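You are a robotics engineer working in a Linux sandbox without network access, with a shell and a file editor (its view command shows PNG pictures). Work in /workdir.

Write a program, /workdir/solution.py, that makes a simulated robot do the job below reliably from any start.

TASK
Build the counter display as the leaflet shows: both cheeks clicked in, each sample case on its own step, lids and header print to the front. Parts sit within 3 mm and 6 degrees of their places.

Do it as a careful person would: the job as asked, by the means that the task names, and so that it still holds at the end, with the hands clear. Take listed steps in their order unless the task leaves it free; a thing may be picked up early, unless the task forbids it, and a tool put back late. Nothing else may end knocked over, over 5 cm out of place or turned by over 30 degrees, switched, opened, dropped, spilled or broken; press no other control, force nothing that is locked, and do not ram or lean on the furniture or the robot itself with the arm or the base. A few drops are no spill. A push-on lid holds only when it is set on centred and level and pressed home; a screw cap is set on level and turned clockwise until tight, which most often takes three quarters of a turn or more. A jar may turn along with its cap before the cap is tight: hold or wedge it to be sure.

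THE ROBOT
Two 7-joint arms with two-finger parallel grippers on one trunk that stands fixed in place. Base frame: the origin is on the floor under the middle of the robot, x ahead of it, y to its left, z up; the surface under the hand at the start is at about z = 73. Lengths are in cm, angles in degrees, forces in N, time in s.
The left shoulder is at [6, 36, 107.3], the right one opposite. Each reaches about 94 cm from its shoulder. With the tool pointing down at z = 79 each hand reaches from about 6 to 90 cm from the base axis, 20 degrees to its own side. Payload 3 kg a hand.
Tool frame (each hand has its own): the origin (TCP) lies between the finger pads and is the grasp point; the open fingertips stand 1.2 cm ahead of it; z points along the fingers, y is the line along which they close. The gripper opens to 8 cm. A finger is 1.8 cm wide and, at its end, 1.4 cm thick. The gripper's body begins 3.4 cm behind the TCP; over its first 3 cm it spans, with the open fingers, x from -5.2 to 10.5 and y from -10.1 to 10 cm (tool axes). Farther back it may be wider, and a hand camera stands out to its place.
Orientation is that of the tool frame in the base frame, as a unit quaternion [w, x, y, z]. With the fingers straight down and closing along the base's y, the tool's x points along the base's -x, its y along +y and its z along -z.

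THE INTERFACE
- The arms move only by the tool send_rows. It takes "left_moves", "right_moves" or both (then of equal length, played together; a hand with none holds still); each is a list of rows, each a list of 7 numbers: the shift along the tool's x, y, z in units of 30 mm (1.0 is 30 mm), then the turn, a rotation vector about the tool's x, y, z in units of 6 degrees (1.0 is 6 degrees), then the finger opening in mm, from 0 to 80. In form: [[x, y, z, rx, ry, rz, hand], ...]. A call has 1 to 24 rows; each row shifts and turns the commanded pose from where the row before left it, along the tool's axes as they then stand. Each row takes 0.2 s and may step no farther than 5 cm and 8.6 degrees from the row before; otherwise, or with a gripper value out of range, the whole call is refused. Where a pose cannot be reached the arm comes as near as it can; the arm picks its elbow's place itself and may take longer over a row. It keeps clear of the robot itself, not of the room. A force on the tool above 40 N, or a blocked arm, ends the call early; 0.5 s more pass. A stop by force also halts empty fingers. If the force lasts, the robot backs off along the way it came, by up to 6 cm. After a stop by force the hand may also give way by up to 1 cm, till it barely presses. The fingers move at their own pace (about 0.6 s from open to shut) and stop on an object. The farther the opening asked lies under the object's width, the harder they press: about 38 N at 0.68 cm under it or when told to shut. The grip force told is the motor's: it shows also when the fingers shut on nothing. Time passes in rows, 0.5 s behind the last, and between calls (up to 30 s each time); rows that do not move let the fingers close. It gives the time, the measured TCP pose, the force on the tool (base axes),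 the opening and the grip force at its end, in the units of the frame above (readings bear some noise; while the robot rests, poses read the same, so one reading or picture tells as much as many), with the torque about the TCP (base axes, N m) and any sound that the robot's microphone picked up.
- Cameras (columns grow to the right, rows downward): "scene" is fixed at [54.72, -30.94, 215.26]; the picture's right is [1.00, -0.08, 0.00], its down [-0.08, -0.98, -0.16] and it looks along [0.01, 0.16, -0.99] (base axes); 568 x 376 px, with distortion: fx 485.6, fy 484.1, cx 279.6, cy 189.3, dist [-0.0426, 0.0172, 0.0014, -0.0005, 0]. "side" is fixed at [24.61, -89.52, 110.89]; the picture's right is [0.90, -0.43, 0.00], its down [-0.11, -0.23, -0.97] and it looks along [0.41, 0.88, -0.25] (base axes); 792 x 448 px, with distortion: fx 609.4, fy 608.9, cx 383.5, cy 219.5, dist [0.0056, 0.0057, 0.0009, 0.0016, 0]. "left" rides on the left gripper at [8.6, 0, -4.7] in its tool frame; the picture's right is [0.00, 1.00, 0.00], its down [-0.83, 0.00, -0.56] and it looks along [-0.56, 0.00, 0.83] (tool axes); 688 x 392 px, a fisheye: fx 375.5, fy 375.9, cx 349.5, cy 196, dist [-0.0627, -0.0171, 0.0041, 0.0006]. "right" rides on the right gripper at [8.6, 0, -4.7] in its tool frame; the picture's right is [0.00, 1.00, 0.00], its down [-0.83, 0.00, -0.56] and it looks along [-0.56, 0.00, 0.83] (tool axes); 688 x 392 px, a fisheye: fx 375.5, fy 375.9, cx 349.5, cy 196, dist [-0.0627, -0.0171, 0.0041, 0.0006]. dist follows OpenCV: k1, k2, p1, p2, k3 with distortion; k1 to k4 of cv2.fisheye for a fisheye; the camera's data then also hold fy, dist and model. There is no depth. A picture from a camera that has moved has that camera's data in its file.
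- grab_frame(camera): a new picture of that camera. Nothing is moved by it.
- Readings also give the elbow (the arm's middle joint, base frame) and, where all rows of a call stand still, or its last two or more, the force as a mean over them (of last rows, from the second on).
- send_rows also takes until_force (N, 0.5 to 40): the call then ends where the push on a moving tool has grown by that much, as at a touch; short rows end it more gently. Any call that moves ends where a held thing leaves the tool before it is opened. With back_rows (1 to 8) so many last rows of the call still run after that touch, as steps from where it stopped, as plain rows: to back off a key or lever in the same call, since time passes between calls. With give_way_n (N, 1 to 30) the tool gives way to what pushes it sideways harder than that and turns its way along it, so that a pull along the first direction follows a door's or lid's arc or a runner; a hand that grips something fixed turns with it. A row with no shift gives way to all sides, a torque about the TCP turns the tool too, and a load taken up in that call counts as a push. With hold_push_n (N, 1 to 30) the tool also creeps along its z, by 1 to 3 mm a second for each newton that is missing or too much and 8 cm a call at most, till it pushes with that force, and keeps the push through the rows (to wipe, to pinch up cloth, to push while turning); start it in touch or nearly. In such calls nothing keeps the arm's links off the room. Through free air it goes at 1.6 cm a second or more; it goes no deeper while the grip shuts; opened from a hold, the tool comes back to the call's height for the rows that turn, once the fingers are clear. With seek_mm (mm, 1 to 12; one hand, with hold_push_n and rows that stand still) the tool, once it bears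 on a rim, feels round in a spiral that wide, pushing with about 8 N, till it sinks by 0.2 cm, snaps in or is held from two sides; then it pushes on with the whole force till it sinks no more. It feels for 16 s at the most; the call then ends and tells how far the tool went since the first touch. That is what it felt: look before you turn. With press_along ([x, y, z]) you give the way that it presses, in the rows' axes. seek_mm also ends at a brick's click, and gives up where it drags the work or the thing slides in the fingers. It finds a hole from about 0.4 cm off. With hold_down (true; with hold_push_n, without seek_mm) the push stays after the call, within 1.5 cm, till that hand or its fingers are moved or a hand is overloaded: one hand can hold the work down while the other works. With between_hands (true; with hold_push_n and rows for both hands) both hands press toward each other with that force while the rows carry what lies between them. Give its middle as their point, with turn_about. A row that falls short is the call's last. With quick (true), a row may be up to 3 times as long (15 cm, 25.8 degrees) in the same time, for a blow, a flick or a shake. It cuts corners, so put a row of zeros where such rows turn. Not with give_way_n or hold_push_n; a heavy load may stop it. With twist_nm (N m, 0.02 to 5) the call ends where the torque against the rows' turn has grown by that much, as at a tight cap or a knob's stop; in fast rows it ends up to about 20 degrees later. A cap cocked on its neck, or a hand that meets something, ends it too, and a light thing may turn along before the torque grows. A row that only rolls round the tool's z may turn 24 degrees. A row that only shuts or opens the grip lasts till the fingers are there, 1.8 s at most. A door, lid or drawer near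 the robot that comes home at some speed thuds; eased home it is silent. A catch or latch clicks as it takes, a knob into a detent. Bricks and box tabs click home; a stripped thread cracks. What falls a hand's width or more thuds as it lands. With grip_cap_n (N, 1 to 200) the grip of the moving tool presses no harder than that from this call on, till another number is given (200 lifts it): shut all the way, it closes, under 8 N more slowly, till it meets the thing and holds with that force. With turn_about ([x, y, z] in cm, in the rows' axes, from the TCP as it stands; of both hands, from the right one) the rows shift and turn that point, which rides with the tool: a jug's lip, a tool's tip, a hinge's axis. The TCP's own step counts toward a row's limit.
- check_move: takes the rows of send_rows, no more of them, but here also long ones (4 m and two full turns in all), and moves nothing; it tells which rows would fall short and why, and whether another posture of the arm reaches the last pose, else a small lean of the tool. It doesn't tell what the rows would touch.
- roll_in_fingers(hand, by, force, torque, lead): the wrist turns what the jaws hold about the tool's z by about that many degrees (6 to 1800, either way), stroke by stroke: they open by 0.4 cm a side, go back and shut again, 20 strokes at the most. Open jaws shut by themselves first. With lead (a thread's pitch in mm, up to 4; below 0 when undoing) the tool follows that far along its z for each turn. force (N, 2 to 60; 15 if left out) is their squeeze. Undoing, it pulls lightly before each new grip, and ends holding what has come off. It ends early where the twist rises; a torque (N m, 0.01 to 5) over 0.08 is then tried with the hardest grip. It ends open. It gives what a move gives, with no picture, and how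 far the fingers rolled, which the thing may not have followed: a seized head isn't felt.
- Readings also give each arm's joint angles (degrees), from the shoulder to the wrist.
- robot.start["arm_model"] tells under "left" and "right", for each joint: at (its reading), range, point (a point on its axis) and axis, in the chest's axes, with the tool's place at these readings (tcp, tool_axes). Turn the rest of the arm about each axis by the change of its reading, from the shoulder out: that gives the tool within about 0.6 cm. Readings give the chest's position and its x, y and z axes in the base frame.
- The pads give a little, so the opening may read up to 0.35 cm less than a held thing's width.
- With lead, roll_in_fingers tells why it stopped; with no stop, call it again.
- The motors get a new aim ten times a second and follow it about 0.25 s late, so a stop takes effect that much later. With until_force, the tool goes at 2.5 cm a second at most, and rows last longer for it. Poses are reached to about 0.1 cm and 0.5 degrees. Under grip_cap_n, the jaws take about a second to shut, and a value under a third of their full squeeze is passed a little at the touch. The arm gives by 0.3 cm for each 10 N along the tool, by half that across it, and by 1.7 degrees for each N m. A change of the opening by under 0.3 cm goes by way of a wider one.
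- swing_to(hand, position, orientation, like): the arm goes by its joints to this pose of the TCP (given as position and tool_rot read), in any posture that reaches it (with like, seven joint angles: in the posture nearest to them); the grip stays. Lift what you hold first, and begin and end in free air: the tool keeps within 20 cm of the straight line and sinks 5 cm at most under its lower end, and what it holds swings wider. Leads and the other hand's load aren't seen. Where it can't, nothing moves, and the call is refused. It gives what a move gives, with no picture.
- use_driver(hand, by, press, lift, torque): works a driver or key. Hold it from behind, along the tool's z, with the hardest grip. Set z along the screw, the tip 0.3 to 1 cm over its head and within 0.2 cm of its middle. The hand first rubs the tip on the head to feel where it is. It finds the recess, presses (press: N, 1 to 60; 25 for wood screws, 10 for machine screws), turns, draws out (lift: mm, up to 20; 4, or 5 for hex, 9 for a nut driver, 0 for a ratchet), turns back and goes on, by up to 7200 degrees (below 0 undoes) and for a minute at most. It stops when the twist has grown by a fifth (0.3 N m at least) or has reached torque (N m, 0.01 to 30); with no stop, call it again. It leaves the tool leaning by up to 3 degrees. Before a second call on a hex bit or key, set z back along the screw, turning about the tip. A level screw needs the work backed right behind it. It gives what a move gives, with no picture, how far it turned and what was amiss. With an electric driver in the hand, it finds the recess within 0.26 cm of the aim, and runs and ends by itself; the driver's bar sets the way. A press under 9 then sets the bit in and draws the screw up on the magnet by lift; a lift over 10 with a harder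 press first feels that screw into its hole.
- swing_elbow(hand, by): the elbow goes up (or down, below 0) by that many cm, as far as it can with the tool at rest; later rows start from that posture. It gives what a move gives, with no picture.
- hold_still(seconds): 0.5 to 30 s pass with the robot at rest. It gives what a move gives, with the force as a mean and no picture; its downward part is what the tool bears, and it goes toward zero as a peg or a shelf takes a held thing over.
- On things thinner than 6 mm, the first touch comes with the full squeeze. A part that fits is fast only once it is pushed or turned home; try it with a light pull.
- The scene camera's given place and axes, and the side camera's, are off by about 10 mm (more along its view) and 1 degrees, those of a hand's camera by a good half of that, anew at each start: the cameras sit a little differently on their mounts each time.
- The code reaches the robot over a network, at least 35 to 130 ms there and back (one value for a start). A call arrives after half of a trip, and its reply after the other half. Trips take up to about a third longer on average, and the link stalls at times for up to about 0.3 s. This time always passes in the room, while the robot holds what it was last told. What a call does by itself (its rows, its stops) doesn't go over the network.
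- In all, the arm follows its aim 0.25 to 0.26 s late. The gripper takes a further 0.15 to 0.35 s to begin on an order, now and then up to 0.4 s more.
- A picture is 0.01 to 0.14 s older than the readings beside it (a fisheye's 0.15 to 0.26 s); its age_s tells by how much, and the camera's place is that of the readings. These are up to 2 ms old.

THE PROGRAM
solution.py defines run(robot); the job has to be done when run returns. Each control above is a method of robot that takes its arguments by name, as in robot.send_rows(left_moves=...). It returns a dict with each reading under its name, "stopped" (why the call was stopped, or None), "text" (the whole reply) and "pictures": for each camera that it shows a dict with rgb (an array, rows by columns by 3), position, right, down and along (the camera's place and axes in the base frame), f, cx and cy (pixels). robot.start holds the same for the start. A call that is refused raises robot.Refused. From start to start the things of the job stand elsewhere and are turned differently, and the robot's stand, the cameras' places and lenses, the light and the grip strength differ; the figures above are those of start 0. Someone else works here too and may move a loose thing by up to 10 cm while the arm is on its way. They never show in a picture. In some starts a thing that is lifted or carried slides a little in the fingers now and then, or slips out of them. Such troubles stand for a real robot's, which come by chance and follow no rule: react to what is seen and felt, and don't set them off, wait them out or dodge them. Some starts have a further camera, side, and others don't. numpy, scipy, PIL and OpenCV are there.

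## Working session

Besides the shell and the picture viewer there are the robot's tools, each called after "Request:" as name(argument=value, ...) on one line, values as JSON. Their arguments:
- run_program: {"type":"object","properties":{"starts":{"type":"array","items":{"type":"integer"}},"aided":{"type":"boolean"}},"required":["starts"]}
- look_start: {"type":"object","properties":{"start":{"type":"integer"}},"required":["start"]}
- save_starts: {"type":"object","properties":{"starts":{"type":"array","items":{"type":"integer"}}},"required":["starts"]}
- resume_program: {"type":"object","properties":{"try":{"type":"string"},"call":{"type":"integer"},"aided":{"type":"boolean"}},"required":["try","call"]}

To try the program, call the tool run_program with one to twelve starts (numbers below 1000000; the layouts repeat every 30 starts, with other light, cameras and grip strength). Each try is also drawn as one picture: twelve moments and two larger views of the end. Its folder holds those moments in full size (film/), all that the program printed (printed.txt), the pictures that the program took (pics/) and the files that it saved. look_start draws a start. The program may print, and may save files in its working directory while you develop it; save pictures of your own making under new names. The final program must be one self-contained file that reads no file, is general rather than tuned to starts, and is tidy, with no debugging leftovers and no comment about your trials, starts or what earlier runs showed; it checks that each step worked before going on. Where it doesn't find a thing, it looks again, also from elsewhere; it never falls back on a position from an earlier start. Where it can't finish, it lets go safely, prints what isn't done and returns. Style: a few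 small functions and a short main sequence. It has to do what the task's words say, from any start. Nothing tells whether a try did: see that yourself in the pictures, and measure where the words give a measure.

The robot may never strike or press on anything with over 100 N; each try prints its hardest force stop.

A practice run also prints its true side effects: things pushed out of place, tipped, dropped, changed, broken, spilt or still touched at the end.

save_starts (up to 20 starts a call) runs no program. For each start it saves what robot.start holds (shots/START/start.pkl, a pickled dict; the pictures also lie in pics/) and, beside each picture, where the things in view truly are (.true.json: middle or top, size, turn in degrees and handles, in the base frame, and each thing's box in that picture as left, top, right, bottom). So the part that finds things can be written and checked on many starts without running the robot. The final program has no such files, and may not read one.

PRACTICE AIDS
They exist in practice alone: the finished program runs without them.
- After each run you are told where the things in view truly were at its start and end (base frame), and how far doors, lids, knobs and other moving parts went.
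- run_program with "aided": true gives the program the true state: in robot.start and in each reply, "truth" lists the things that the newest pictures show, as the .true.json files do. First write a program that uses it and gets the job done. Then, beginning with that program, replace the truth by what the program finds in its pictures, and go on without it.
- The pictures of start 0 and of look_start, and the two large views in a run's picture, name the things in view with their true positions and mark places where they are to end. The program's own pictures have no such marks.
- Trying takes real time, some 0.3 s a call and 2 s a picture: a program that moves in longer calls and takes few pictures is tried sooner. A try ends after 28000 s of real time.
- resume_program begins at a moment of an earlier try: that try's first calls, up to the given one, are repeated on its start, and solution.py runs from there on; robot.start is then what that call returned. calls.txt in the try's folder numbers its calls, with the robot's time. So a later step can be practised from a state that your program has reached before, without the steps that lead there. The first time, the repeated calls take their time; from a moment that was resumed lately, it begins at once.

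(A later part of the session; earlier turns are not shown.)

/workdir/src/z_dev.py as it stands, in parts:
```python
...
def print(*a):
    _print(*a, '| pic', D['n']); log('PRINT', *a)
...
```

Request:
run_program(starts=[1140,1144,1147,1151,1152,1153,1155,1156,1161,1166])

```text
start 1140: the program ran to its end; ended at 854 s after 590 calls; force stops 0; side effects: none; picture: runs/035_start1140/film.png
truly, at the start (base frame, cm): display lip middle [53.3, 18.0, 76.1], turned -90.0 degrees; display lip middle [57.9, 18.0, 76.1], turned -90.0 degrees; display lip middle [62.5, 18.0, 76.1], turned -90.0 degrees; display lip middle [67.1, 18.0, 76.1], turned -90.0 degrees; display lip middle [71.7, 18.0, 76.1], turned -90.0 degrees; black sample case middle [65.5, -37.5, 78.2], turned -88.0 degrees; red sample case middle [77.7, -37.8, 78.2], turned -92.0 degrees; yellow sample case middle [59.4, -37.2, 78.2], turned -88.0 degrees; green sample case middle [71.6, -37.4, 78.2], turned -92.0 degrees; blue sample case middle [51.7, -39.6, 78.2], turned -116.0 degrees; header card middle [77.1, 18.0, 81.8], turned -90.0 degrees; left cheek middle [66.8, 4.8, 82.0], turned -90.0 degrees; right cheek middle [66.8, -23.8, 82.0], turned -90.0 degrees; stepped display foot middle [67.8, -9.5, 79.1], turned -90.0 degrees; display kit board middle [65.8, -9.5, 74.8], turned -90.0 degrees
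truly, at the end (base frame, cm): display lip middle [73.5, -9.3, 85.9], turned -90.0 degrees; display lip middle [69.5, -9.2, 83.9], turned -90.0 degrees; display lip middle [65.4, -9.3, 81.9], turned -89.0 degrees; display lip middle [61.5, -9.3, 79.9], turned -90.0 degrees; display lip middle [57.5, -9.3, 77.9], turned -90.0 degrees; black sample case middle [59.6, -9.5, 80.0], turned -90.0 degrees; red sample case middle [63.5, -9.3, 82.0], turned -90.0 degrees; yellow sample case middle [67.6, -9.3, 84.0], turned -90.0 degrees; green sample case middle [71.6, -9.3, 86.0], turned -90.0 degrees; blue sample case middle [75.5, -9.2, 88.0], turned -89.0 degrees; header card middle [77.4, -9.2, 91.6], turned -90.0 degrees; left cheek middle [67.5, -2.5, 82.6], turned -90.0 degrees; right cheek middle [67.5, -16.1, 82.6], turned -90.0 degrees; reject base with a missing corner middle [37.0, 61.0, 86.1], turned 98.0 degrees; ribbed case lid middle [22.0, 64.0, 86.4], turned -7.0 degrees

start 1144: the program ran to its end; ended at 749 s after 546 calls; force stops 0; side effects: none; picture: runs/035_start1144/film.png
truly, at the start (base frame, cm): display lip middle [43.3, 28.0, 76.1], turned -90.0 degrees; display lip middle [47.9, 28.0, 76.1], turned -90.0 degrees; display lip middle [52.5, 28.0, 76.1], turned -90.0 degrees; display lip middle [57.1, 28.0, 76.1], turned -90.0 degrees; display lip middle [61.7, 28.0, 76.1], turned -90.0 degrees; black sample case middle [55.5, -27.5, 78.2], turned -88.0 degrees; red sample case middle [67.7, -27.8, 78.2], turned -92.0 degrees; yellow sample case middle [49.4, -27.2, 78.2], turned -88.0 degrees; green sample case middle [61.6, -27.4, 78.2], turned -92.0 degrees; blue sample case middle [43.3, -27.9, 78.2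], turned -88.0 degrees; header card middle [67.1, 28.0, 81.8], turned -90.0 degrees; left cheek middle [56.8, 14.8, 82.0], turned -90.0 degrees; right cheek middle [56.8, -13.8, 82.0], turned -90.0 degrees; stepped display foot middle [57.8, 0.5, 79.1], turned -90.0 degrees; leaflet middle [87.0, 8.8, 86.3], turned -90.0 degrees; display kit board middle [55.8, 0.5, 74.8], turned -90.0 degrees
truly, at the end (base frame, cm): display lip middle [63.4, 0.6, 85.9], turned -90.0 degrees; display lip middle [59.4, 0.6, 83.9], turned -90.0 degrees; display lip middle [55.4, 0.7, 81.9], turned -90.0 degrees; display lip middle [51.4, 0.6, 79.9], turned -90.0 degrees; display lip middle [47.4, 0.6, 77.9], turned -90.0 degrees; black sample case middle [49.5, 0.6, 80.0], turned -90.0 degrees; red sample case middle [53.5, 0.6, 82.0], turned -90.0 degrees; yellow sample case middle [57.5, 0.7, 84.0], turned -89.0 degrees; green sample case middle [61.4, 0.5, 86.0], turned -90.0 degrees; blue sample case middle [65.4, 0.6, 88.0], turned -90.0 degrees; header card middle [67.4, 0.6, 91.6], turned -90.0 degrees; left cheek middle [57.5, 7.4, 82.6], turned -90.0 degrees; right cheek middle [57.4, -6.2, 82.6], turned -90.0 degrees; reject base with a missing corner middle [27.0, 71.0, 86.1], turned 98.0 degrees

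start 1147: the program ran to its end; ended at 832 s after 592 calls; force stops 0; side effects: none; picture: runs/035_start1147/film.png
truly, at the start (base frame, cm): display lip middle [58.3, 18.0, 76.1], turned -90.0 degrees; display lip middle [62.9, 18.0, 76.1], turned -90.0 degrees; display lip middle [67.5, 18.0, 76.1], turned -90.0 degrees; display lip middle [72.1, 18.0, 76.1], turned -90.0 degrees; display lip middle [76.7, 18.0, 76.1], turned -90.0 degrees; black sample case middle [70.5, -37.5, 78.2], turned -88.0 degrees; red sample case middle [82.7, -37.8, 78.2], turned -92.0 degrees; yellow sample case middle [65.3, -38.8, 78.2], turned 95.0 degrees; green sample case middle [76.6, -37.4, 78.2], turned -92.0 degrees; blue sample case middle [57.7, -36.3, 78.2], turned -76.0 degrees; header card middle [82.1, 18.0, 81.8], turned -90.0 degrees; left cheek middle [71.8, 4.8, 82.0], turned -90.0 degrees; right cheek middle [71.8, -23.8, 82.0], turned -90.0 degrees; stepped display foot middle [72.8, -9.5, 79.1], turned -90.0 degrees; display kit board middle [70.8, -9.5, 74.8], turned -90.0 degrees
truly, at the end (base frame, cm): display lip middle [78.7, -9.4, 85.9], turned -90.0 degrees; display lip middle [74.7, -9.3, 83.9], turned -90.0 degrees; display lip middle [70.7, -9.3, 81.9], turned -90.0 degrees; display lip middle [66.7, -9.4, 79.9], turned -90.0 degrees; display lip middle [62.7, -9.3, 77.9], turned -90.0 degrees; black sample case middle [64.9, -9.4, 80.0], turned -90.0 degrees; red sample case middle [68.8, -9.5, 82.0], turned -89.0 degrees; yellow sample case middle [72.8, -9.3, 84.0], turned -91.0 degrees; green sample case middle [76.7, -9.5, 86.0], turned -90.0 degrees; blue sample case middle [80.7, -9.3, 88.0], turned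 -90.0 degrees; header card middle [82.7, -9.3, 91.6], turned -90.0 degrees; left cheek middle [72.8, -2.5, 82.6], turned -90.0 degrees; right cheek middle [72.7, -16.1, 82.6], turned -90.0 degrees; reject base with a missing corner middle [42.0, 61.0, 86.1], turned 98.0 degrees; ribbed case lid middle [27.0, 64.0, 86.4], turned -7.0 degrees; card case middle [27.0, 64.0, 86.1], turned -7.0 degrees

start 1151: the program ran to its end; ended at 734 s after 535 calls; force stops 0; side effects: none; picture: runs/035_start1151/film.png
truly, at the start (base frame, cm): display lip middle [48.3, 28.0, 76.1], turned -90.0 degrees; display lip middle [52.9, 28.0, 76.1], turned -90.0 degrees; display lip middle [57.5, 28.0, 76.1], turned -90.0 degrees; display lip middle [62.1, 28.0, 76.1], turned -90.0 degrees; display lip middle [66.7, 28.0, 76.1], turned -90.0 degrees; black sample case middle [60.5, -27.5, 78.2], turned -88.0 degrees; red sample case middle [72.7, -27.8, 78.2], turned -92.0 degrees; yellow sample case middle [54.4, -27.2, 78.2], turned -88.0 degrees; green sample case middle [66.6, -27.4, 78.2], turned -92.0 degrees; blue sample case middle [48.3, -27.9, 78.2], turned -88.0 degrees; header card middle [72.1, 28.0, 81.8], turned -90.0 degrees; left cheek middle [61.8, 14.8, 82.0], turned -90.0 degrees; right cheek middle [61.8, -13.8, 82.0], turned -90.0 degrees; stepped display foot middle [62.8, 0.5, 79.1], turned -90.0 degrees; display kit board middle [60.8, 0.5, 74.8], turned -90.0 degrees; leaflet middle [92.5, 5.0, 86.3], turned -83.0 degrees
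truly, at the end (base frame, cm): display lip middle [68.7, 0.7, 85.9], turned -90.0 degrees; display lip middle [64.7, 0.7, 83.9], turned -90.0 degrees; display lip middle [60.6, 0.7, 81.9], turned -90.0 degrees; display lip middle [56.7, 0.7, 79.9], turned -90.0 degrees; display lip middle [52.7, 0.7, 77.9], turned -90.0 degrees; black sample case middle [54.7, 0.6, 80.0], turned -90.0 degrees; red sample case middle [58.8, 0.8, 82.0], turned -90.0 degrees; yellow sample case middle [62.8, 0.7, 84.0], turned -89.0 degrees; green sample case middle [66.7, 0.7, 86.0], turned -90.0 degrees; blue sample case middle [70.9, 0.7, 88.0], turned -90.0 degrees; header card middle [72.6, 0.7, 91.6], turned -90.0 degrees; left cheek middle [62.7, 7.5, 82.6], turned -90.0 degrees; right cheek middle [62.7, -6.1, 82.6], turned -90.0 degrees; reject base with a missing corner middle [32.0, 71.0, 86.1], turned 98.0 degrees

start 1152: the program ran to its end; ended at 1033 s after 680 calls; force stops 0; side effects: none; picture: runs/035_start1152/film.png
truly, at the start (base frame, cm): display lip middle [53.3, 18.0, 76.1], turned -90.0 degrees; display lip middle [57.9, 18.0, 76.1], turned -90.0 degrees; display lip middle [62.5, 18.0, 76.1], turned -90.0 degrees; display lip middle [67.1, 18.0, 76.1], turned -90.0 degrees; display lip middle [71.7, 18.0, 76.1], turned -90.0 degrees; black sample case middle [65.5, -37.5, 78.2], turned -88.0 degrees; red sample case middle [77.7, -37.8, 78.2], turned -92.0 degrees; yellow sample case middle [59.4, -37.2, 78.2], turned -88.0 degrees; green sample case middle [71.6, -37.4, 78.2], turned -92.0 degrees; blue sample case middle [53.3, -37.9, 78.2], turned -88.0 degrees; header card middle [77.1, 18.0, 81.8], turned -90.0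 degrees; left cheek middle [66.8, 4.8, 82.0], turned -90.0 degrees; right cheek middle [66.8, -23.8, 82.0], turned -90.0 degrees; stepped display foot middle [67.8, -9.5, 79.1], turned -90.0 degrees; display kit board middle [65.8, -9.5, 74.8], turned -90.0 degrees
truly, at the end (base frame, cm): display lip middle [69.8, -9.2, 83.9], turned -91.0 degrees; display lip middle [73.8, -9.4, 85.9], turned -91.0 degrees; display lip middle [65.8, -9.2, 81.9], turned -91.0 degrees; display lip middle [61.8, -9.2, 79.9], turned -91.0 degrees; display lip middle [57.8, -9.1, 77.9], turned -91.0 degrees; black sample case middle [59.8, -9.3, 80.0], turned -91.0 degrees; red sample case middle [63.9, -9.0, 82.0], turned -91.0 degrees; yellow sample case middle [67.9, -9.3, 84.0], turned -91.0 degrees; green sample case middle [71.9, -9.3, 86.0], turned -90.0 degrees; blue sample case middle [76.0, -9.3, 88.0], turned -91.0 degrees; header card middle [77.8, -9.3, 91.6], turned -91.0 degrees; left cheek middle [68.0, -2.4, 82.6], turned -91.0 degrees; right cheek middle [67.8, -16.0, 82.6], turned -91.0 degrees; reject base with a missing corner middle [37.0, 61.0, 86.1], turned 98.0 degrees; ribbed case lid middle [22.0, 64.0, 86.4], turned -7.0 degrees; card case middle [22.0, 64.0, 86.1], turned -7.0 degrees
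the white lip slipped out of the left hand
the left hand was stopped: stopped in row 3 (left hand): the held thing left the tool; the commanded pose is now the measured one

start 1153: the program ran to its end; ended at 774 s after 555 calls; force stops 0; side effects: none; picture: runs/035_start1153/film.png
truly, at the start (base frame, cm): display lip middle [43.3, 18.0, 76.1], turned -90.0 degrees; display lip middle [47.9, 18.0, 76.1], turned -90.0 degrees; display lip middle [52.5, 18.0, 76.1], turned -90.0 degrees; display lip middle [57.1, 18.0, 76.1], turned -90.0 degrees; display lip middle [61.7, 18.0, 76.1], turned -90.0 degrees; black sample case middle [55.5, -37.5, 78.2], turned -88.0 degrees; red sample case middle [67.7, -37.8, 78.2], turned -92.0 degrees; yellow sample case middle [49.4, -37.2, 78.2], turned -88.0 degrees; green sample case middle [61.6, -37.4, 78.2], turned -92.0 degrees; blue sample case middle [44.7, -36.4, 78.2], turned -97.0 degrees; header card middle [67.1, 18.0, 81.8], turned -90.0 degrees; left cheek middle [56.8, 4.8, 82.0], turned -90.0 degrees; right cheek middle [56.8, -23.8, 82.0], turned -90.0 degrees; stepped display foot middle [57.8, -9.5, 79.1], turned -90.0 degrees; display kit board middle [55.8, -9.5, 74.8], turned -90.0 degrees; leaflet middle [85.2, -4.4, 86.3], turned -90.0 degrees
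truly, at the end (base frame, cm): display lip middle [63.6, -9.3, 85.9], turned -90.0 degrees; display lip middle [59.6, -9.3, 83.9], turned -90.0 degrees; display lip middle [55.6, -9.2, 81.9], turned -90.0 degrees; display lip middle [51.6, -9.2, 79.9], turned -90.0 degrees; display lip middle [47.6, -9.3, 77.9], turned -90.0 degrees; black sample case middle [49.6, -9.3, 80.0], turned -89.0 degrees; red sample case middle [53.8, -9.3, 82.0], turned -90.0 degrees; yellow sample case middle [57.7, -9.3, 84.0], turned -90.0 degrees; green sample case middle [61.7, -9.3, 86.0], turned -90.0 degrees; blue sample case middle [65.6, -9.2, 88.0], turned -90.0 degrees; header card middle [67.6, -9.3, 91.6], turned -90.0 degrees; left cheek middle [57.7, -2.5, 82.6], turned -90.0 degrees; right cheek middle [57.6, -16.1, 82.6], turned -90.0 degrees; reject base with a missing corner middle [27.0, 61.0, 86.1], turned 98.0 degrees; open cardboard box middle [58.2, 80.7, 93.0], turned 0.0 degrees

start 1155: the program ran to its end; ended at 1402 s after 904 calls; force stops 0; side effects: none; picture: runs/035_start1155/film.png
truly, at the start (base frame, cm): display lip middle [38.3, 23.0, 76.1], turned -90.0 degrees; display lip middle [42.9, 23.0, 76.1], turned -90.0 degrees; display lip middle [47.5, 23.0, 76.1], turned -90.0 degrees; display lip middle [52.1, 23.0, 76.1], turned -90.0 degrees; display lip middle [56.7, 23.0, 76.1], turned -90.0 degrees; black sample case middle [50.5, -32.5, 78.2], turned -88.0 degrees; red sample case middle [62.7, -32.8, 78.2], turned -92.0 degrees; yellow sample case middle [44.4, -32.2, 78.2], turned -88.0 degrees; green sample case middle [56.6, -32.4, 78.2], turned -92.0 degrees; blue sample case middle [38.3, -32.9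, 78.2], turned -88.0 degrees; header card middle [62.1, 23.0, 81.8], turned -90.0 degrees; left cheek middle [51.8, 9.8, 82.0], turned -90.0 degrees; right cheek middle [51.8, -18.8, 82.0], turned -90.0 degrees; leaflet middle [81.3, 8.0, 86.3], turned -90.0 degrees; stepped display foot middle [52.8, -4.5, 79.1], turned -90.0 degrees; display kit board middle [50.8, -4.5, 74.8], turned -90.0 degrees
truly, at the end (base frame, cm): display lip middle [58.5, -4.0, 85.9], turned -90.0 degrees; display lip middle [54.5, -4.0, 83.9], turned -90.0 degrees; display lip middle [50.5, -3.9, 81.9], turned -90.0 degrees; display lip middle [46.5, -3.9, 79.9], turned -90.0 degrees; display lip middle [42.5, -3.9, 77.9], turned -90.0 degrees; black sample case middle [44.6, -3.9, 80.0], turned -90.0 degrees; red sample case middle [48.6, -3.9, 82.0], turned -90.0 degrees; yellow sample case middle [52.5, -3.9, 84.0], turned -90.0 degrees; green sample case middle [56.6, -3.9, 86.0], turned -90.0 degrees; blue sample case middle [60.5, -4.1, 88.0], turned -91.0 degrees; header card middle [62.5, -4.0, 91.6], turned -90.0 degrees; left cheek middle [52.6, 2.8, 82.6], turned -90.0 degrees; right cheek middle [52.5, -10.8, 82.6], turned -90.0 degrees; reject base with a missing corner middle [22.0, 66.0, 86.1], turned 98.0 degrees
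the left cheek slipped out of the left hand
the yellow case slipped out of the right hand
the fingers find no room at the yellow case
the fingers missed the yellow case
the yellow case does not go in
the yellow case does not go in

start 1156: the program ran to its end; ended at 860 s after 597 calls; force stops 0; side effects: none; picture: runs/035_start1156/film.png
truly, at the start (base frame, cm): display lip middle [53.3, 18.0, 76.1], turned -90.0 degrees; display lip middle [57.9, 18.0, 76.1], turned -90.0 degrees; display lip middle [62.5, 18.0, 76.1], turned -90.0 degrees; display lip middle [67.1, 18.0, 76.1], turned -90.0 degrees; display lip middle [71.7, 18.0, 76.1], turned -90.0 degrees; black sample case middle [65.4, -39.2, 78.2], turned -109.0 degrees; red sample case middle [77.7, -37.8, 78.2], turned -92.0 degrees; yellow sample case middle [59.4, -37.2, 78.2], turned -88.0 degrees; green sample case middle [71.6, -37.4, 78.2], turned -92.0 degrees; blue sample case middle [53.3, -37.9, 78.2], turned -88.0 degrees; header card middle [77.1, 18.0, 81.8], turned -90.0 degrees; left cheek middle [66.8, 4.8, 82.0], turned -90.0 degrees; right cheek middle [66.8, -23.8, 82.0], turned -90.0 degrees; stepped display foot middle [67.8, -9.5, 79.1], turned -90.0 degrees; display kit board middle [65.8, -9.5, 74.8], turned -90.0 degrees
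truly, at the end (base frame, cm): display lip middle [73.2, -9.3, 85.9], turned -91.0 degrees; display lip middle [69.3, -9.2, 83.9], turned -90.0 degrees; display lip middle [65.3, -9.2, 81.9], turned -91.0 degrees; display lip middle [61.3, -9.2, 79.9], turned -91.0 degrees; display lip middle [57.2, -9.2, 77.9], turned -91.0 degrees; black sample case middle [59.3, -9.1, 80.0], turned -91.0 degrees; red sample case middle [63.4, -9.3, 82.0], turned -91.0 degrees; yellow sample case middle [67.3, -9.3, 84.0], turned -91.0 degrees; green sample case middle [71.4, -9.2, 86.0], turned -90.0 degrees; blue sample case middle [75.3, -9.4, 88.0], turned -90.0 degrees; header card middle [77.3, -9.4, 91.6], turned -91.0 degrees; left cheek middle [67.4, -2.4, 82.6], turned -91.0 degrees; right cheek middle [67.3, -16.0, 82.6], turned -90.0 degrees; reject base with a missing corner middle [37.0, 61.0, 86.1], turned 98.0 degrees; ribbed case lid middle [22.0, 64.0, 86.4], turned -7.0 degrees; card case middle [22.0, 64.0, 86.1], turned -7.0 degrees

start 1161: the program ran to its end; ended at 938 s after 660 calls; force stops 0; side effects: none; picture: runs/035_start1161/film.png
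truly, at the start (base frame, cm): display lip middle [58.3, 23.0, 76.1], turned -90.0 degrees; display lip middle [62.9, 23.0, 76.1], turned -90.0 degrees; display lip middle [67.5, 23.0, 76.1], turned -90.0 degrees; display lip middle [72.1, 23.0, 76.1], turned -90.0 degrees; display lip middle [76.7, 23.0, 76.1], turned -90.0 degrees; black sample case middle [70.5, -32.5, 78.2], turned -88.0 degrees; red sample case middle [82.7, -32.8, 78.2], turned -92.0 degrees; yellow sample case middle [64.4, -32.2, 78.2], turned -88.0 degrees; green sample case middle [76.6, -32.4, 78.2], turned -92.0 degrees; blue sample case middle [58.3, -32.9, 78.2], turned -88.0 degrees; header card middle [82.1, 23.0, 81.8], turned -90.0 degrees; left cheek middle [71.8, 9.8, 82.0], turned -90.0 degrees; right cheek middle [71.8, -18.8, 82.0], turned -90.0 degrees; stepped display foot middle [72.8, -4.5, 79.1], turned -90.0 degrees; display kit board middle [70.8, -4.5, 74.8], turned -90.0 degrees
truly, at the end (base frame, cm): display lip middle [78.6, -4.3, 85.9], turned -90.0 degrees; display lip middle [74.7, -4.3, 83.9], turned -90.0 degrees; display lip middle [70.7, -4.4, 81.9], turned -90.0 degrees; display lip middle [66.6, -4.3, 79.9], turned -90.0 degrees; display lip middle [62.6, -4.4, 77.9], turned -90.0 degrees; black sample case middle [64.8, -4.4, 80.0], turned -91.0 degrees; red sample case middle [68.7, -4.4, 82.0], turned -90.0 degrees; yellow sample case middle [72.7, -4.3, 84.0], turned -90.0 degrees; green sample case middle [76.8, -4.4, 86.0], turned -90.0 degrees; blue sample case middle [80.6, -4.4, 88.0], turned -90.0 degrees; header card middle [82.6, -4.3, 91.6], turned -90.0 degrees; left cheek middle [72.7, 2.4, 82.6], turned -90.0 degrees; right cheek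 middle [72.7, -11.2, 82.6], turned -90.0 degrees

start 1166: the program ran to its end; ended at 730 s after 536 calls; force stops 0; side effects: none; picture: runs/035_start1166/film.png
truly, at the start (base frame, cm): display lip middle [53.3, 18.0, 76.1], turned -90.0 degrees; display lip middle [57.9, 18.0, 76.1], turned -90.0 degrees; display lip middle [62.5, 18.0, 76.1], turned -90.0 degrees; display lip middle [67.1, 18.0, 76.1], turned -90.0 degrees; display lip middle [71.7, 18.0, 76.1], turned -90.0 degrees; black sample case middle [65.5, -37.5, 78.2], turned -88.0 degrees; red sample case middle [77.7, -37.9, 78.2], turned -92.0 degrees; yellow sample case middle [59.4, -37.2, 78.2], turned -88.0 degrees; green sample case middle [70.0, -40.9, 78.2], turned -94.0 degrees; blue sample case middle [53.3, -37.9, 78.2], turned -88.0 degrees; header card middle [77.1, 18.0, 81.8], turned -90.0 degrees; left cheek middle [66.8, 4.8, 82.0], turned -90.0 degrees; right cheek middle [66.8, -23.8, 82.0], turned -90.0 degrees; stepped display foot middle [67.8, -9.5, 79.1], turned -90.0 degrees
truly, at the end (base frame, cm): display lip middle [73.5, -9.2, 85.9], turned -91.0 degrees; display lip middle [69.5, -9.2, 83.9], turned -91.0 degrees; display lip middle [65.5, -9.2, 81.9], turned -91.0 degrees; display lip middle [61.5, -9.1, 79.9], turned -91.0 degrees; display lip middle [57.5, -9.1, 77.9], turned -90.0 degrees; black sample case middle [59.6, -9.1, 80.0], turned -90.0 degrees; red sample case middle [63.5, -9.0, 82.0], turned -91.0 degrees; yellow sample case middle [67.6, -9.2, 84.0], turned -91.0 degrees; green sample case middle [71.6, -9.2, 86.0], turned -91.0 degrees; blue sample case middle [75.5, -9.2, 88.0], turned -91.0 degrees;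 header card middle [77.5, -9.3, 91.6], turned -91.0 degrees; left cheek middle [67.6, -2.4, 82.6], turned -91.0 degrees; right cheek middle [67.4, -16.0, 82.6], turned -91.0 degrees; reject base with a missing corner middle [37.0, 61.0, 86.1], turned 98.0 degrees; ribbed case lid middle [22.0, 64.0, 86.4], turned -7.0 degrees; card case middle [22.0, 64.0, 86.1], turned -7.0 degrees
```

```bash
cd /workdir; cat > t87.py <<'E'
import numpy as np
from scipy.optimize import least_squares
np.set_printoptions(precision=2,suppress=True,linewidth=170)
# lips back to front, cases front to back, header, left, right cheek
D={1140:"73.5 -9.3 69.5 -9.2 65.4 -9.3 61.5 -9.3 57.5 -9.3 59.6 -9.5 63.5 -9.3 67.6 -9.3 71.6 -9.3 75.5 -9.2 77.4 -9.2 67.5 -2.5 67.5 -16.1",
1144:"63.4 .6 59.4 .6 55.4 .7 51.4 .6 47.4 .6 49.5 .6 53.5 .6 57.5 .7 61.4 .5 65.4 .6 67.4 .6 57.5 7.4 57.4 -6.2",
1147:"78.7 -9.4 74.7 -9.3 70.7 -9.3 66.7 -9.4 62.7 -9.3 64.9 -9.4 68.8 -9.5 72.8 -9.3 76.7 -9.5 80.7 -9.3 82.7 -9.3 72.8 -2.5 72.7 -16.1",
1151:"68.7 .7 64.7 .7 60.6 .7 56.7 .7 52.7 .7 54.7 .6 58.8 .8 62.8 .7 66.7 .7 70.9 .7 72.6 .7 62.7 7.5 62.7 -6.1",
1152:"73.8 -9.4 69.8 -9.2 65.8 -9.2 61.8 -9.2 57.8 -9.1 59.8 -9.3 63.9 -9.0 67.9 -9.3 71.9 -9.3 76.0 -9.3 77.8 -9.3 68.0 -2.4 67.8 -16.0",
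1153:"63.6 -9.3 59.6 -9.3 55.6 -9.2 51.6 -9.2 47.6 -9.3 49.6 -9.3 53.8 -9.3 57.7 -9.3 61.7 -9.3 65.6 -9.2 67.6 -9.3 57.7 -2.5 57.6 -16.1",
1155:"58.5 -4.0 54.5 -4.0 50.5 -3.9 46.5 -3.9 42.5 -3.9 44.6 -3.9 48.6 -3.9 52.5 -3.9 56.6 -3.9 60.5 -4.1 62.5 -4.0 52.6 2.8 52.5 -10.8",
1156:"73.2 -9.3 69.3 -9.2 65.3 -9.2 61.3 -9.2 57.2 -9.2 59.3 -9.1 63.4 -9.3 67.3 -9.3 71.4 -9.2 75.3 -9.4 77.3 -9.4 67.4 -2.4 67.3 -16.0",
1161:"78.6 -4.3 74.7 -4.3 70.7 -4.4 66.6 -4.3 62.6 -4.4 64.8 -4.4 68.7 -4.4 72.7 -4.3 76.8 -4.4 80.6 -4.4 82.6 -4.3 72.7 2.4 72.7 -11.2",
1166:"73.5 -9.2 69.5 -9.2 65.5 -9.2 61.5 -9.1 57.5 -9.1 59.6 -9.1 63.5 -9.0 67.6 -9.2 71.6 -9.2 75.5 -9.2 77.5 -9.3 67.6 -2.4 67.4 -16.0"}
M=np.array([(4*k-10.06,0) for k in (4,3,2,1,0)]+[(4*k-8,0) for k in range(5)]+[(9.94,0),(0,6.8),(0,-6.8)])
fixed=[0,1,2,3,4,10,11,12]; w=np.array([1]*6+[2,2])[:,None]
for s,t in D.items():
    P=np.array(t.split(),float).reshape(-1,2)
    rel=lambda x:(P-x[:2])@np.array([[np.cos(x[2]),-np.sin(x[2])],[np.sin(x[2]),np.cos(x[2])]])-M
    x=least_squares(lambda x:(rel(x)[fixed]*w).ravel(),[*P[-2:].mean(0),0]).x; E=rel(x)
    print(s,'cases',np.linalg.norm(E[5:10],axis=1),'dy',E[5:10,1],'others max %.2f'%np.linalg.norm(E[fixed],axis=1).max())
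E
python t87.py
```

```text
1140 cases [0.22 0.01 0.09 0.09 0.07] dy [-0.2  -0.01 -0.01 -0.02  0.07] others max 0.10
1144 cases [0.06 0.05 0.1  0.1  0.06] dy [-0.04 -0.02  0.09 -0.09  0.03] others max 0.08
1147 cases [0.19 0.21 0.05 0.18 0.07] dy [-0.12 -0.2   0.01 -0.17  0.05] others max 0.11
1151 cases [0.1  0.13 0.09 0.01 0.19] dy [-0.1  0.1  0.   0.   0. ] others max 0.05
1152 cases [0.21 0.16 0.09 0.04 0.12] dy [-0.19  0.16 -0.09 -0.03  0.02] others max 0.11
1153 cases [0.08 0.15 0.05 0.05 0.14] dy [-0.06 -0.04 -0.01  0.01  0.13] others max 0.07
1155 cases [0.05 0.07 0.1  0.12 0.08] dy [ 0.02  0.05  0.08  0.11 -0.07] others max 0.06
1156 cases [0.07 0.13 0.09 0.08 0.12] dy [ 0.06 -0.11 -0.08  0.05 -0.11] others max 0.10
1161 cases [0.1  0.02 0.07 0.11 0.11] dy [-0.01 -0.02  0.07 -0.04 -0.04] others max 0.09
1166 cases [0.07 0.15 0.07 0.09 0.1 ] dy [-0.    0.14 -0.01  0.04  0.09] others max 0.08
```

View /workdir/runs/035_start1155/film.png

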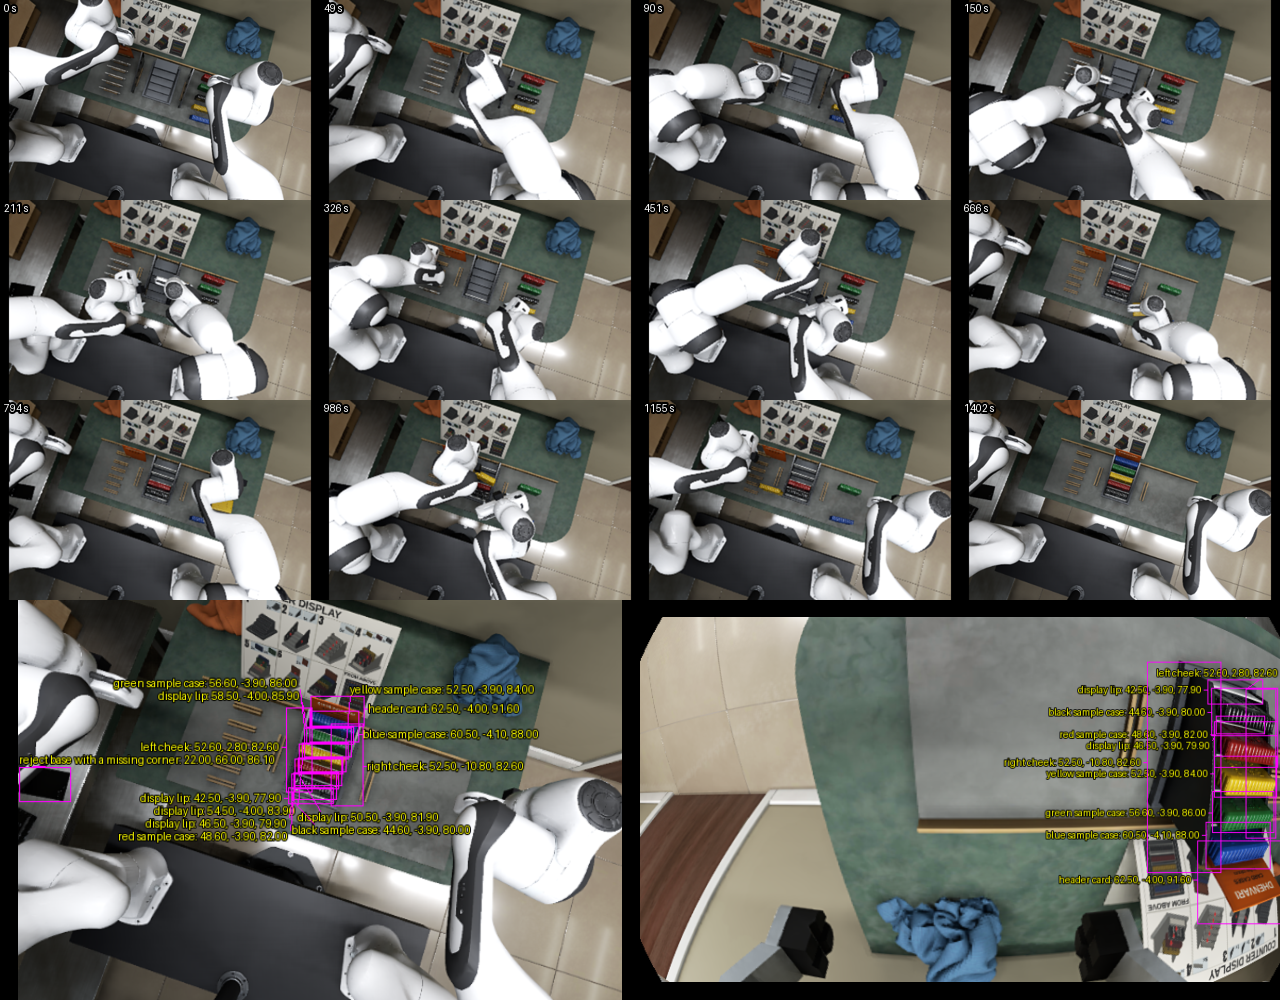

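View /workdir/runs/035_start1152/film.png

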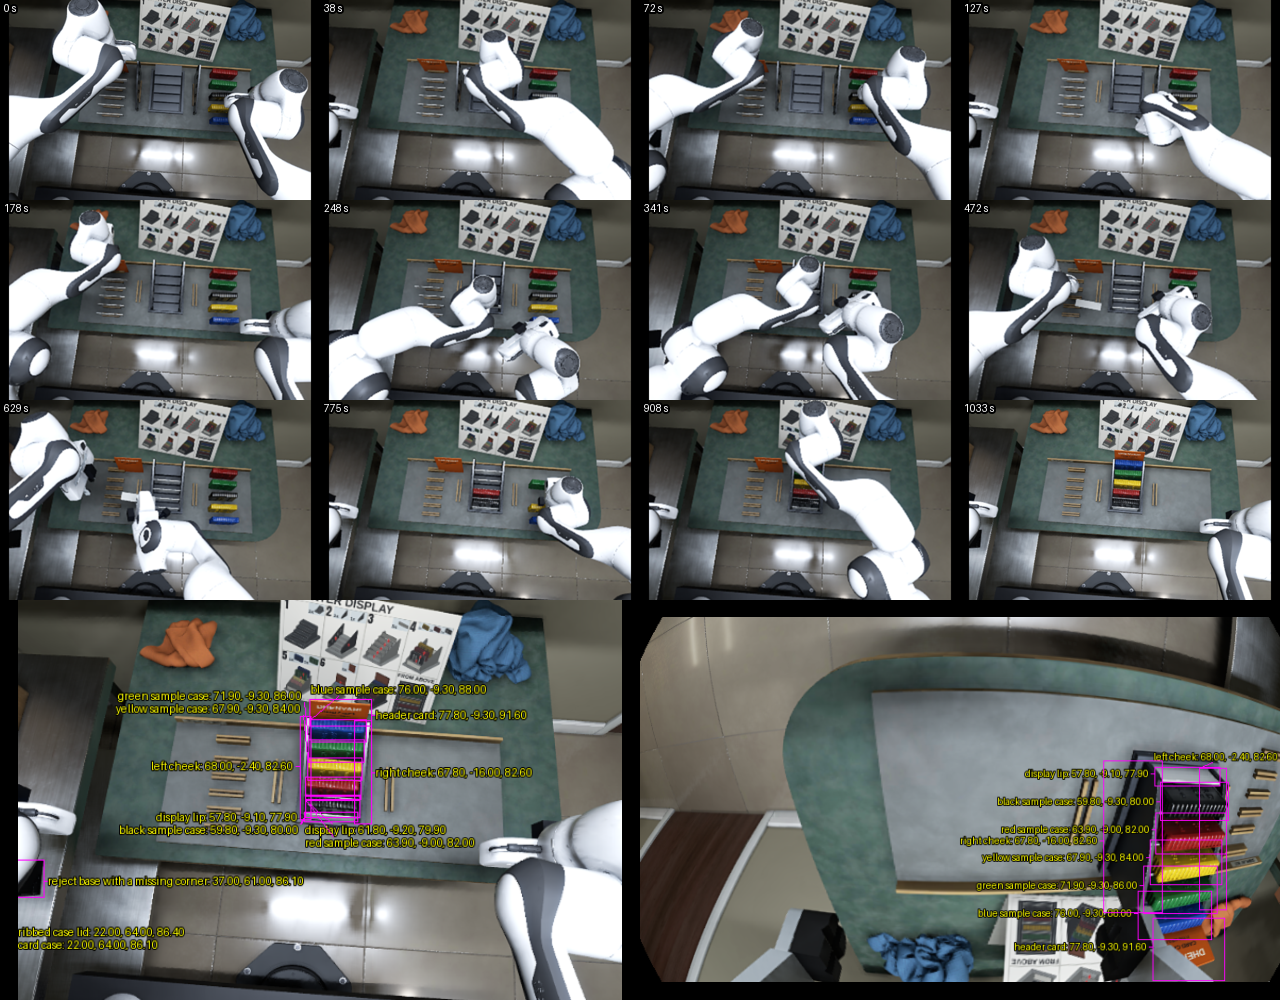

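```bash
cd /workdir; grep grab_frame runs/035_start1155/calls.txt | awk '$2>880 && $2<1260 {printf "%s:%s ",$1,$2}'; echo; ls runs/035_start1155/pics | grep png | awk -F_ '$1>590 && $1<830' | tr '\n' ' '; echo; ls runs/035_start1140/pics | grep png | awk -F_ '$1>340 && $1<450' | tr '\n' ' '; echo; awk '$1>=368 && $1<=420 {printf "%s:%.1f%s ",$1,$2-p,substr($4,1,1)} {p=$2}' runs/035_start1140/calls.txt
```

```text
577:883.7 580:905.9 596:937.2 599:941.9 602:947.5 614:969.6 626:985.9 628:987.0 637:996.3 639:997.4 648:1008.0 650:1009.1 657:1021.6 663:1031.8 672:1042.6 674:1043.7 683:1055.0 685:1056.1 694:1067.7 696:1068.8 712:1101.6 716:1109.9 720:1117.2 724:1122.4 728:1126.1 732:1131.4 736:1136.9 740:1159.4 744:1164.6 753:1178.4 770:1200.3 774:1205.8 777:1210.3 780:1214.9 792:1234.3 807:1255.6 
591_right.png 594_right.png 611_left.png 615_right.png 618_right.png 621_right.png 624_right.png 627_right.png 631_right.png 634_right.png 651_right.png 654_left.png 657_left.png 669_left.png 682_right.png 684_left.png 693_right.png 695_left.png 704_right.png 706_left.png 713_right.png 719_left.png 729_right.png 731_left.png 740_right.png 742_left.png 751_right.png 753_left.png 770_left.png 774_right.png 778_left.png 782_left.png 786_left.png 790_left.png 794_left.png 799_left.png 803_left.png 812_left.png 829_left.png 
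349_right.png 352_left.png 355_right.png 358_right.png 371_right.png 386_right.png 389_right.png 392_right.png 395_right.png 407_right.png 424_right.png 427_right.png 430_right.png 433_right.png 445_right.png 
368:0.8s 369:0.8s 370:0.8s 371:3.0s 372:0.8s 373:2.7s 374:0.8s 375:0.8s 376:1.8s 377:1.2s 378:1.2h 379:0.1g 380:3.4s 381:1.1h 382:0.2g 383:4.0s 384:1.1h 385:0.1g 386:3.7s 387:1.1h 388:0.1g 389:1.0s 390:2.6s 391:1.8s 392:1.2s 393:1.5s 394:0.8s 395:1.5s 396:1.4s 397:0.8s 398:1.2h 399:0.1g 400:1.5s 401:0.8s 402:4.0s 403:1.8s 404:1.9s 405:0.8s 406:0.8s 407:2.8s 408:0.8s 409:2.5s 410:0.9s 411:1.6s 412:1.2s 413:1.1h 414:0.1g 415:3.5s 416:1.1h 417:0.1g 418:5.5s 419:0.8s 420:2.0s 
```

```bash
cd /workdir; ls runs/035_start1155/pics | grep png | awk -F_ '$1>=829' | tr '\n' ' '; python - <<'E'
import cv2,numpy as np,glob
ims=[]
fs=sorted(glob.glob('runs/035_start1155/pics/*.png')); nxt=[f for f in fs if int(f.split('/')[-1][:3])>829][0]
for f in [glob.glob(f'runs/035_start1155/pics/{n}_*.png')[0] for n in (657,682,684,751,753)]+[nxt]:
    im=cv2.imread(f)[::-1,::-1]; im=(255*(im/255.)**0.7).astype(np.uint8).copy(); cv2.putText(im,f[-14:],(5,15),0,.5,(0,255,255)); ims.append(im)
cv2.imwrite('v/a.png',np.vstack([np.hstack(ims[i:i+2]) for i in (0,2,4)]))
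E
```

```text
829_left.png 833_left.png 836_right.png 839_right.png 852_right.png 867_right.png 870_right.png 873_right.png 876_right.png 888_right.png 904_right.png 907_right.png 925_left.png 928_left.png 932_left.png 935_left.png 945_right.png 947_left.png 960_right.png 962_left.png 
```

View /workdir/v/a.png

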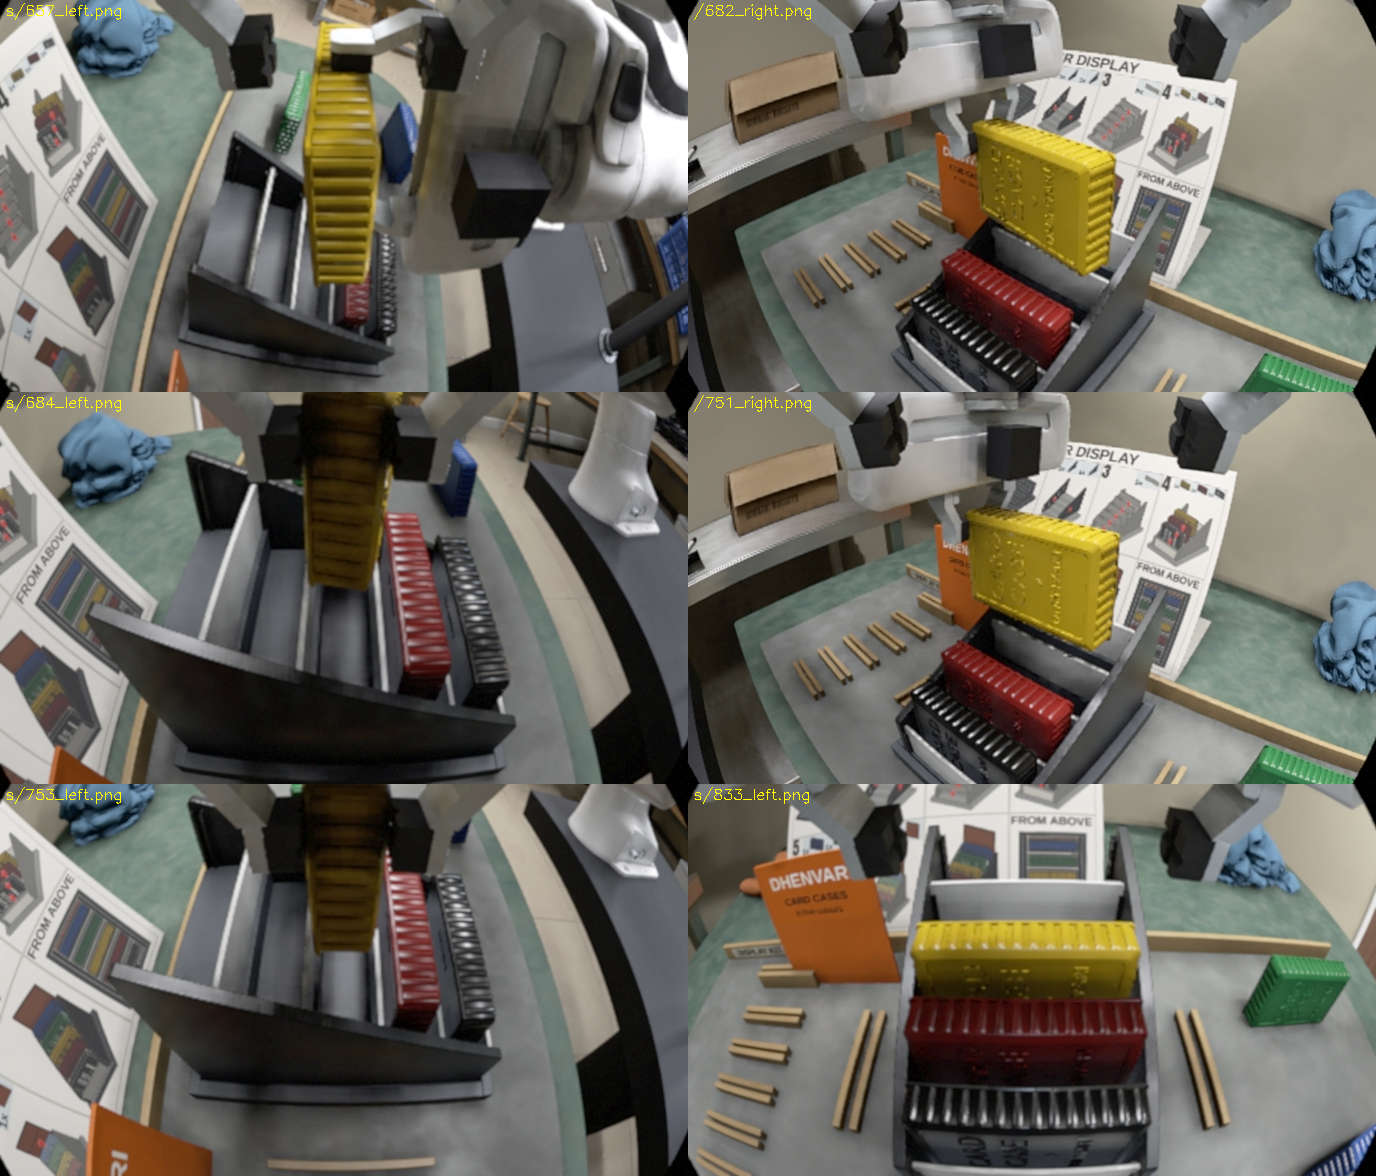

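```bash
cd /workdir; cmp solution.py runs/035_start1155/solution.py && echo "same as the tried version"; grep -nE "open\(|pickle|truth|DEV ONLY" solution.py; grep -n "^import\|^from" solution.py
```

```text
same as the tried version
10:import collections
11:import contextlib
12:import functools
13:import itertools
14:import math
16:import cv2
17:import numpy as np
18:from numpy.linalg import inv, norm
19:from scipy.optimize import least_squares
20:from scipy.spatial import ConvexHull
21:from scipy.spatial.transform import Rotation
```

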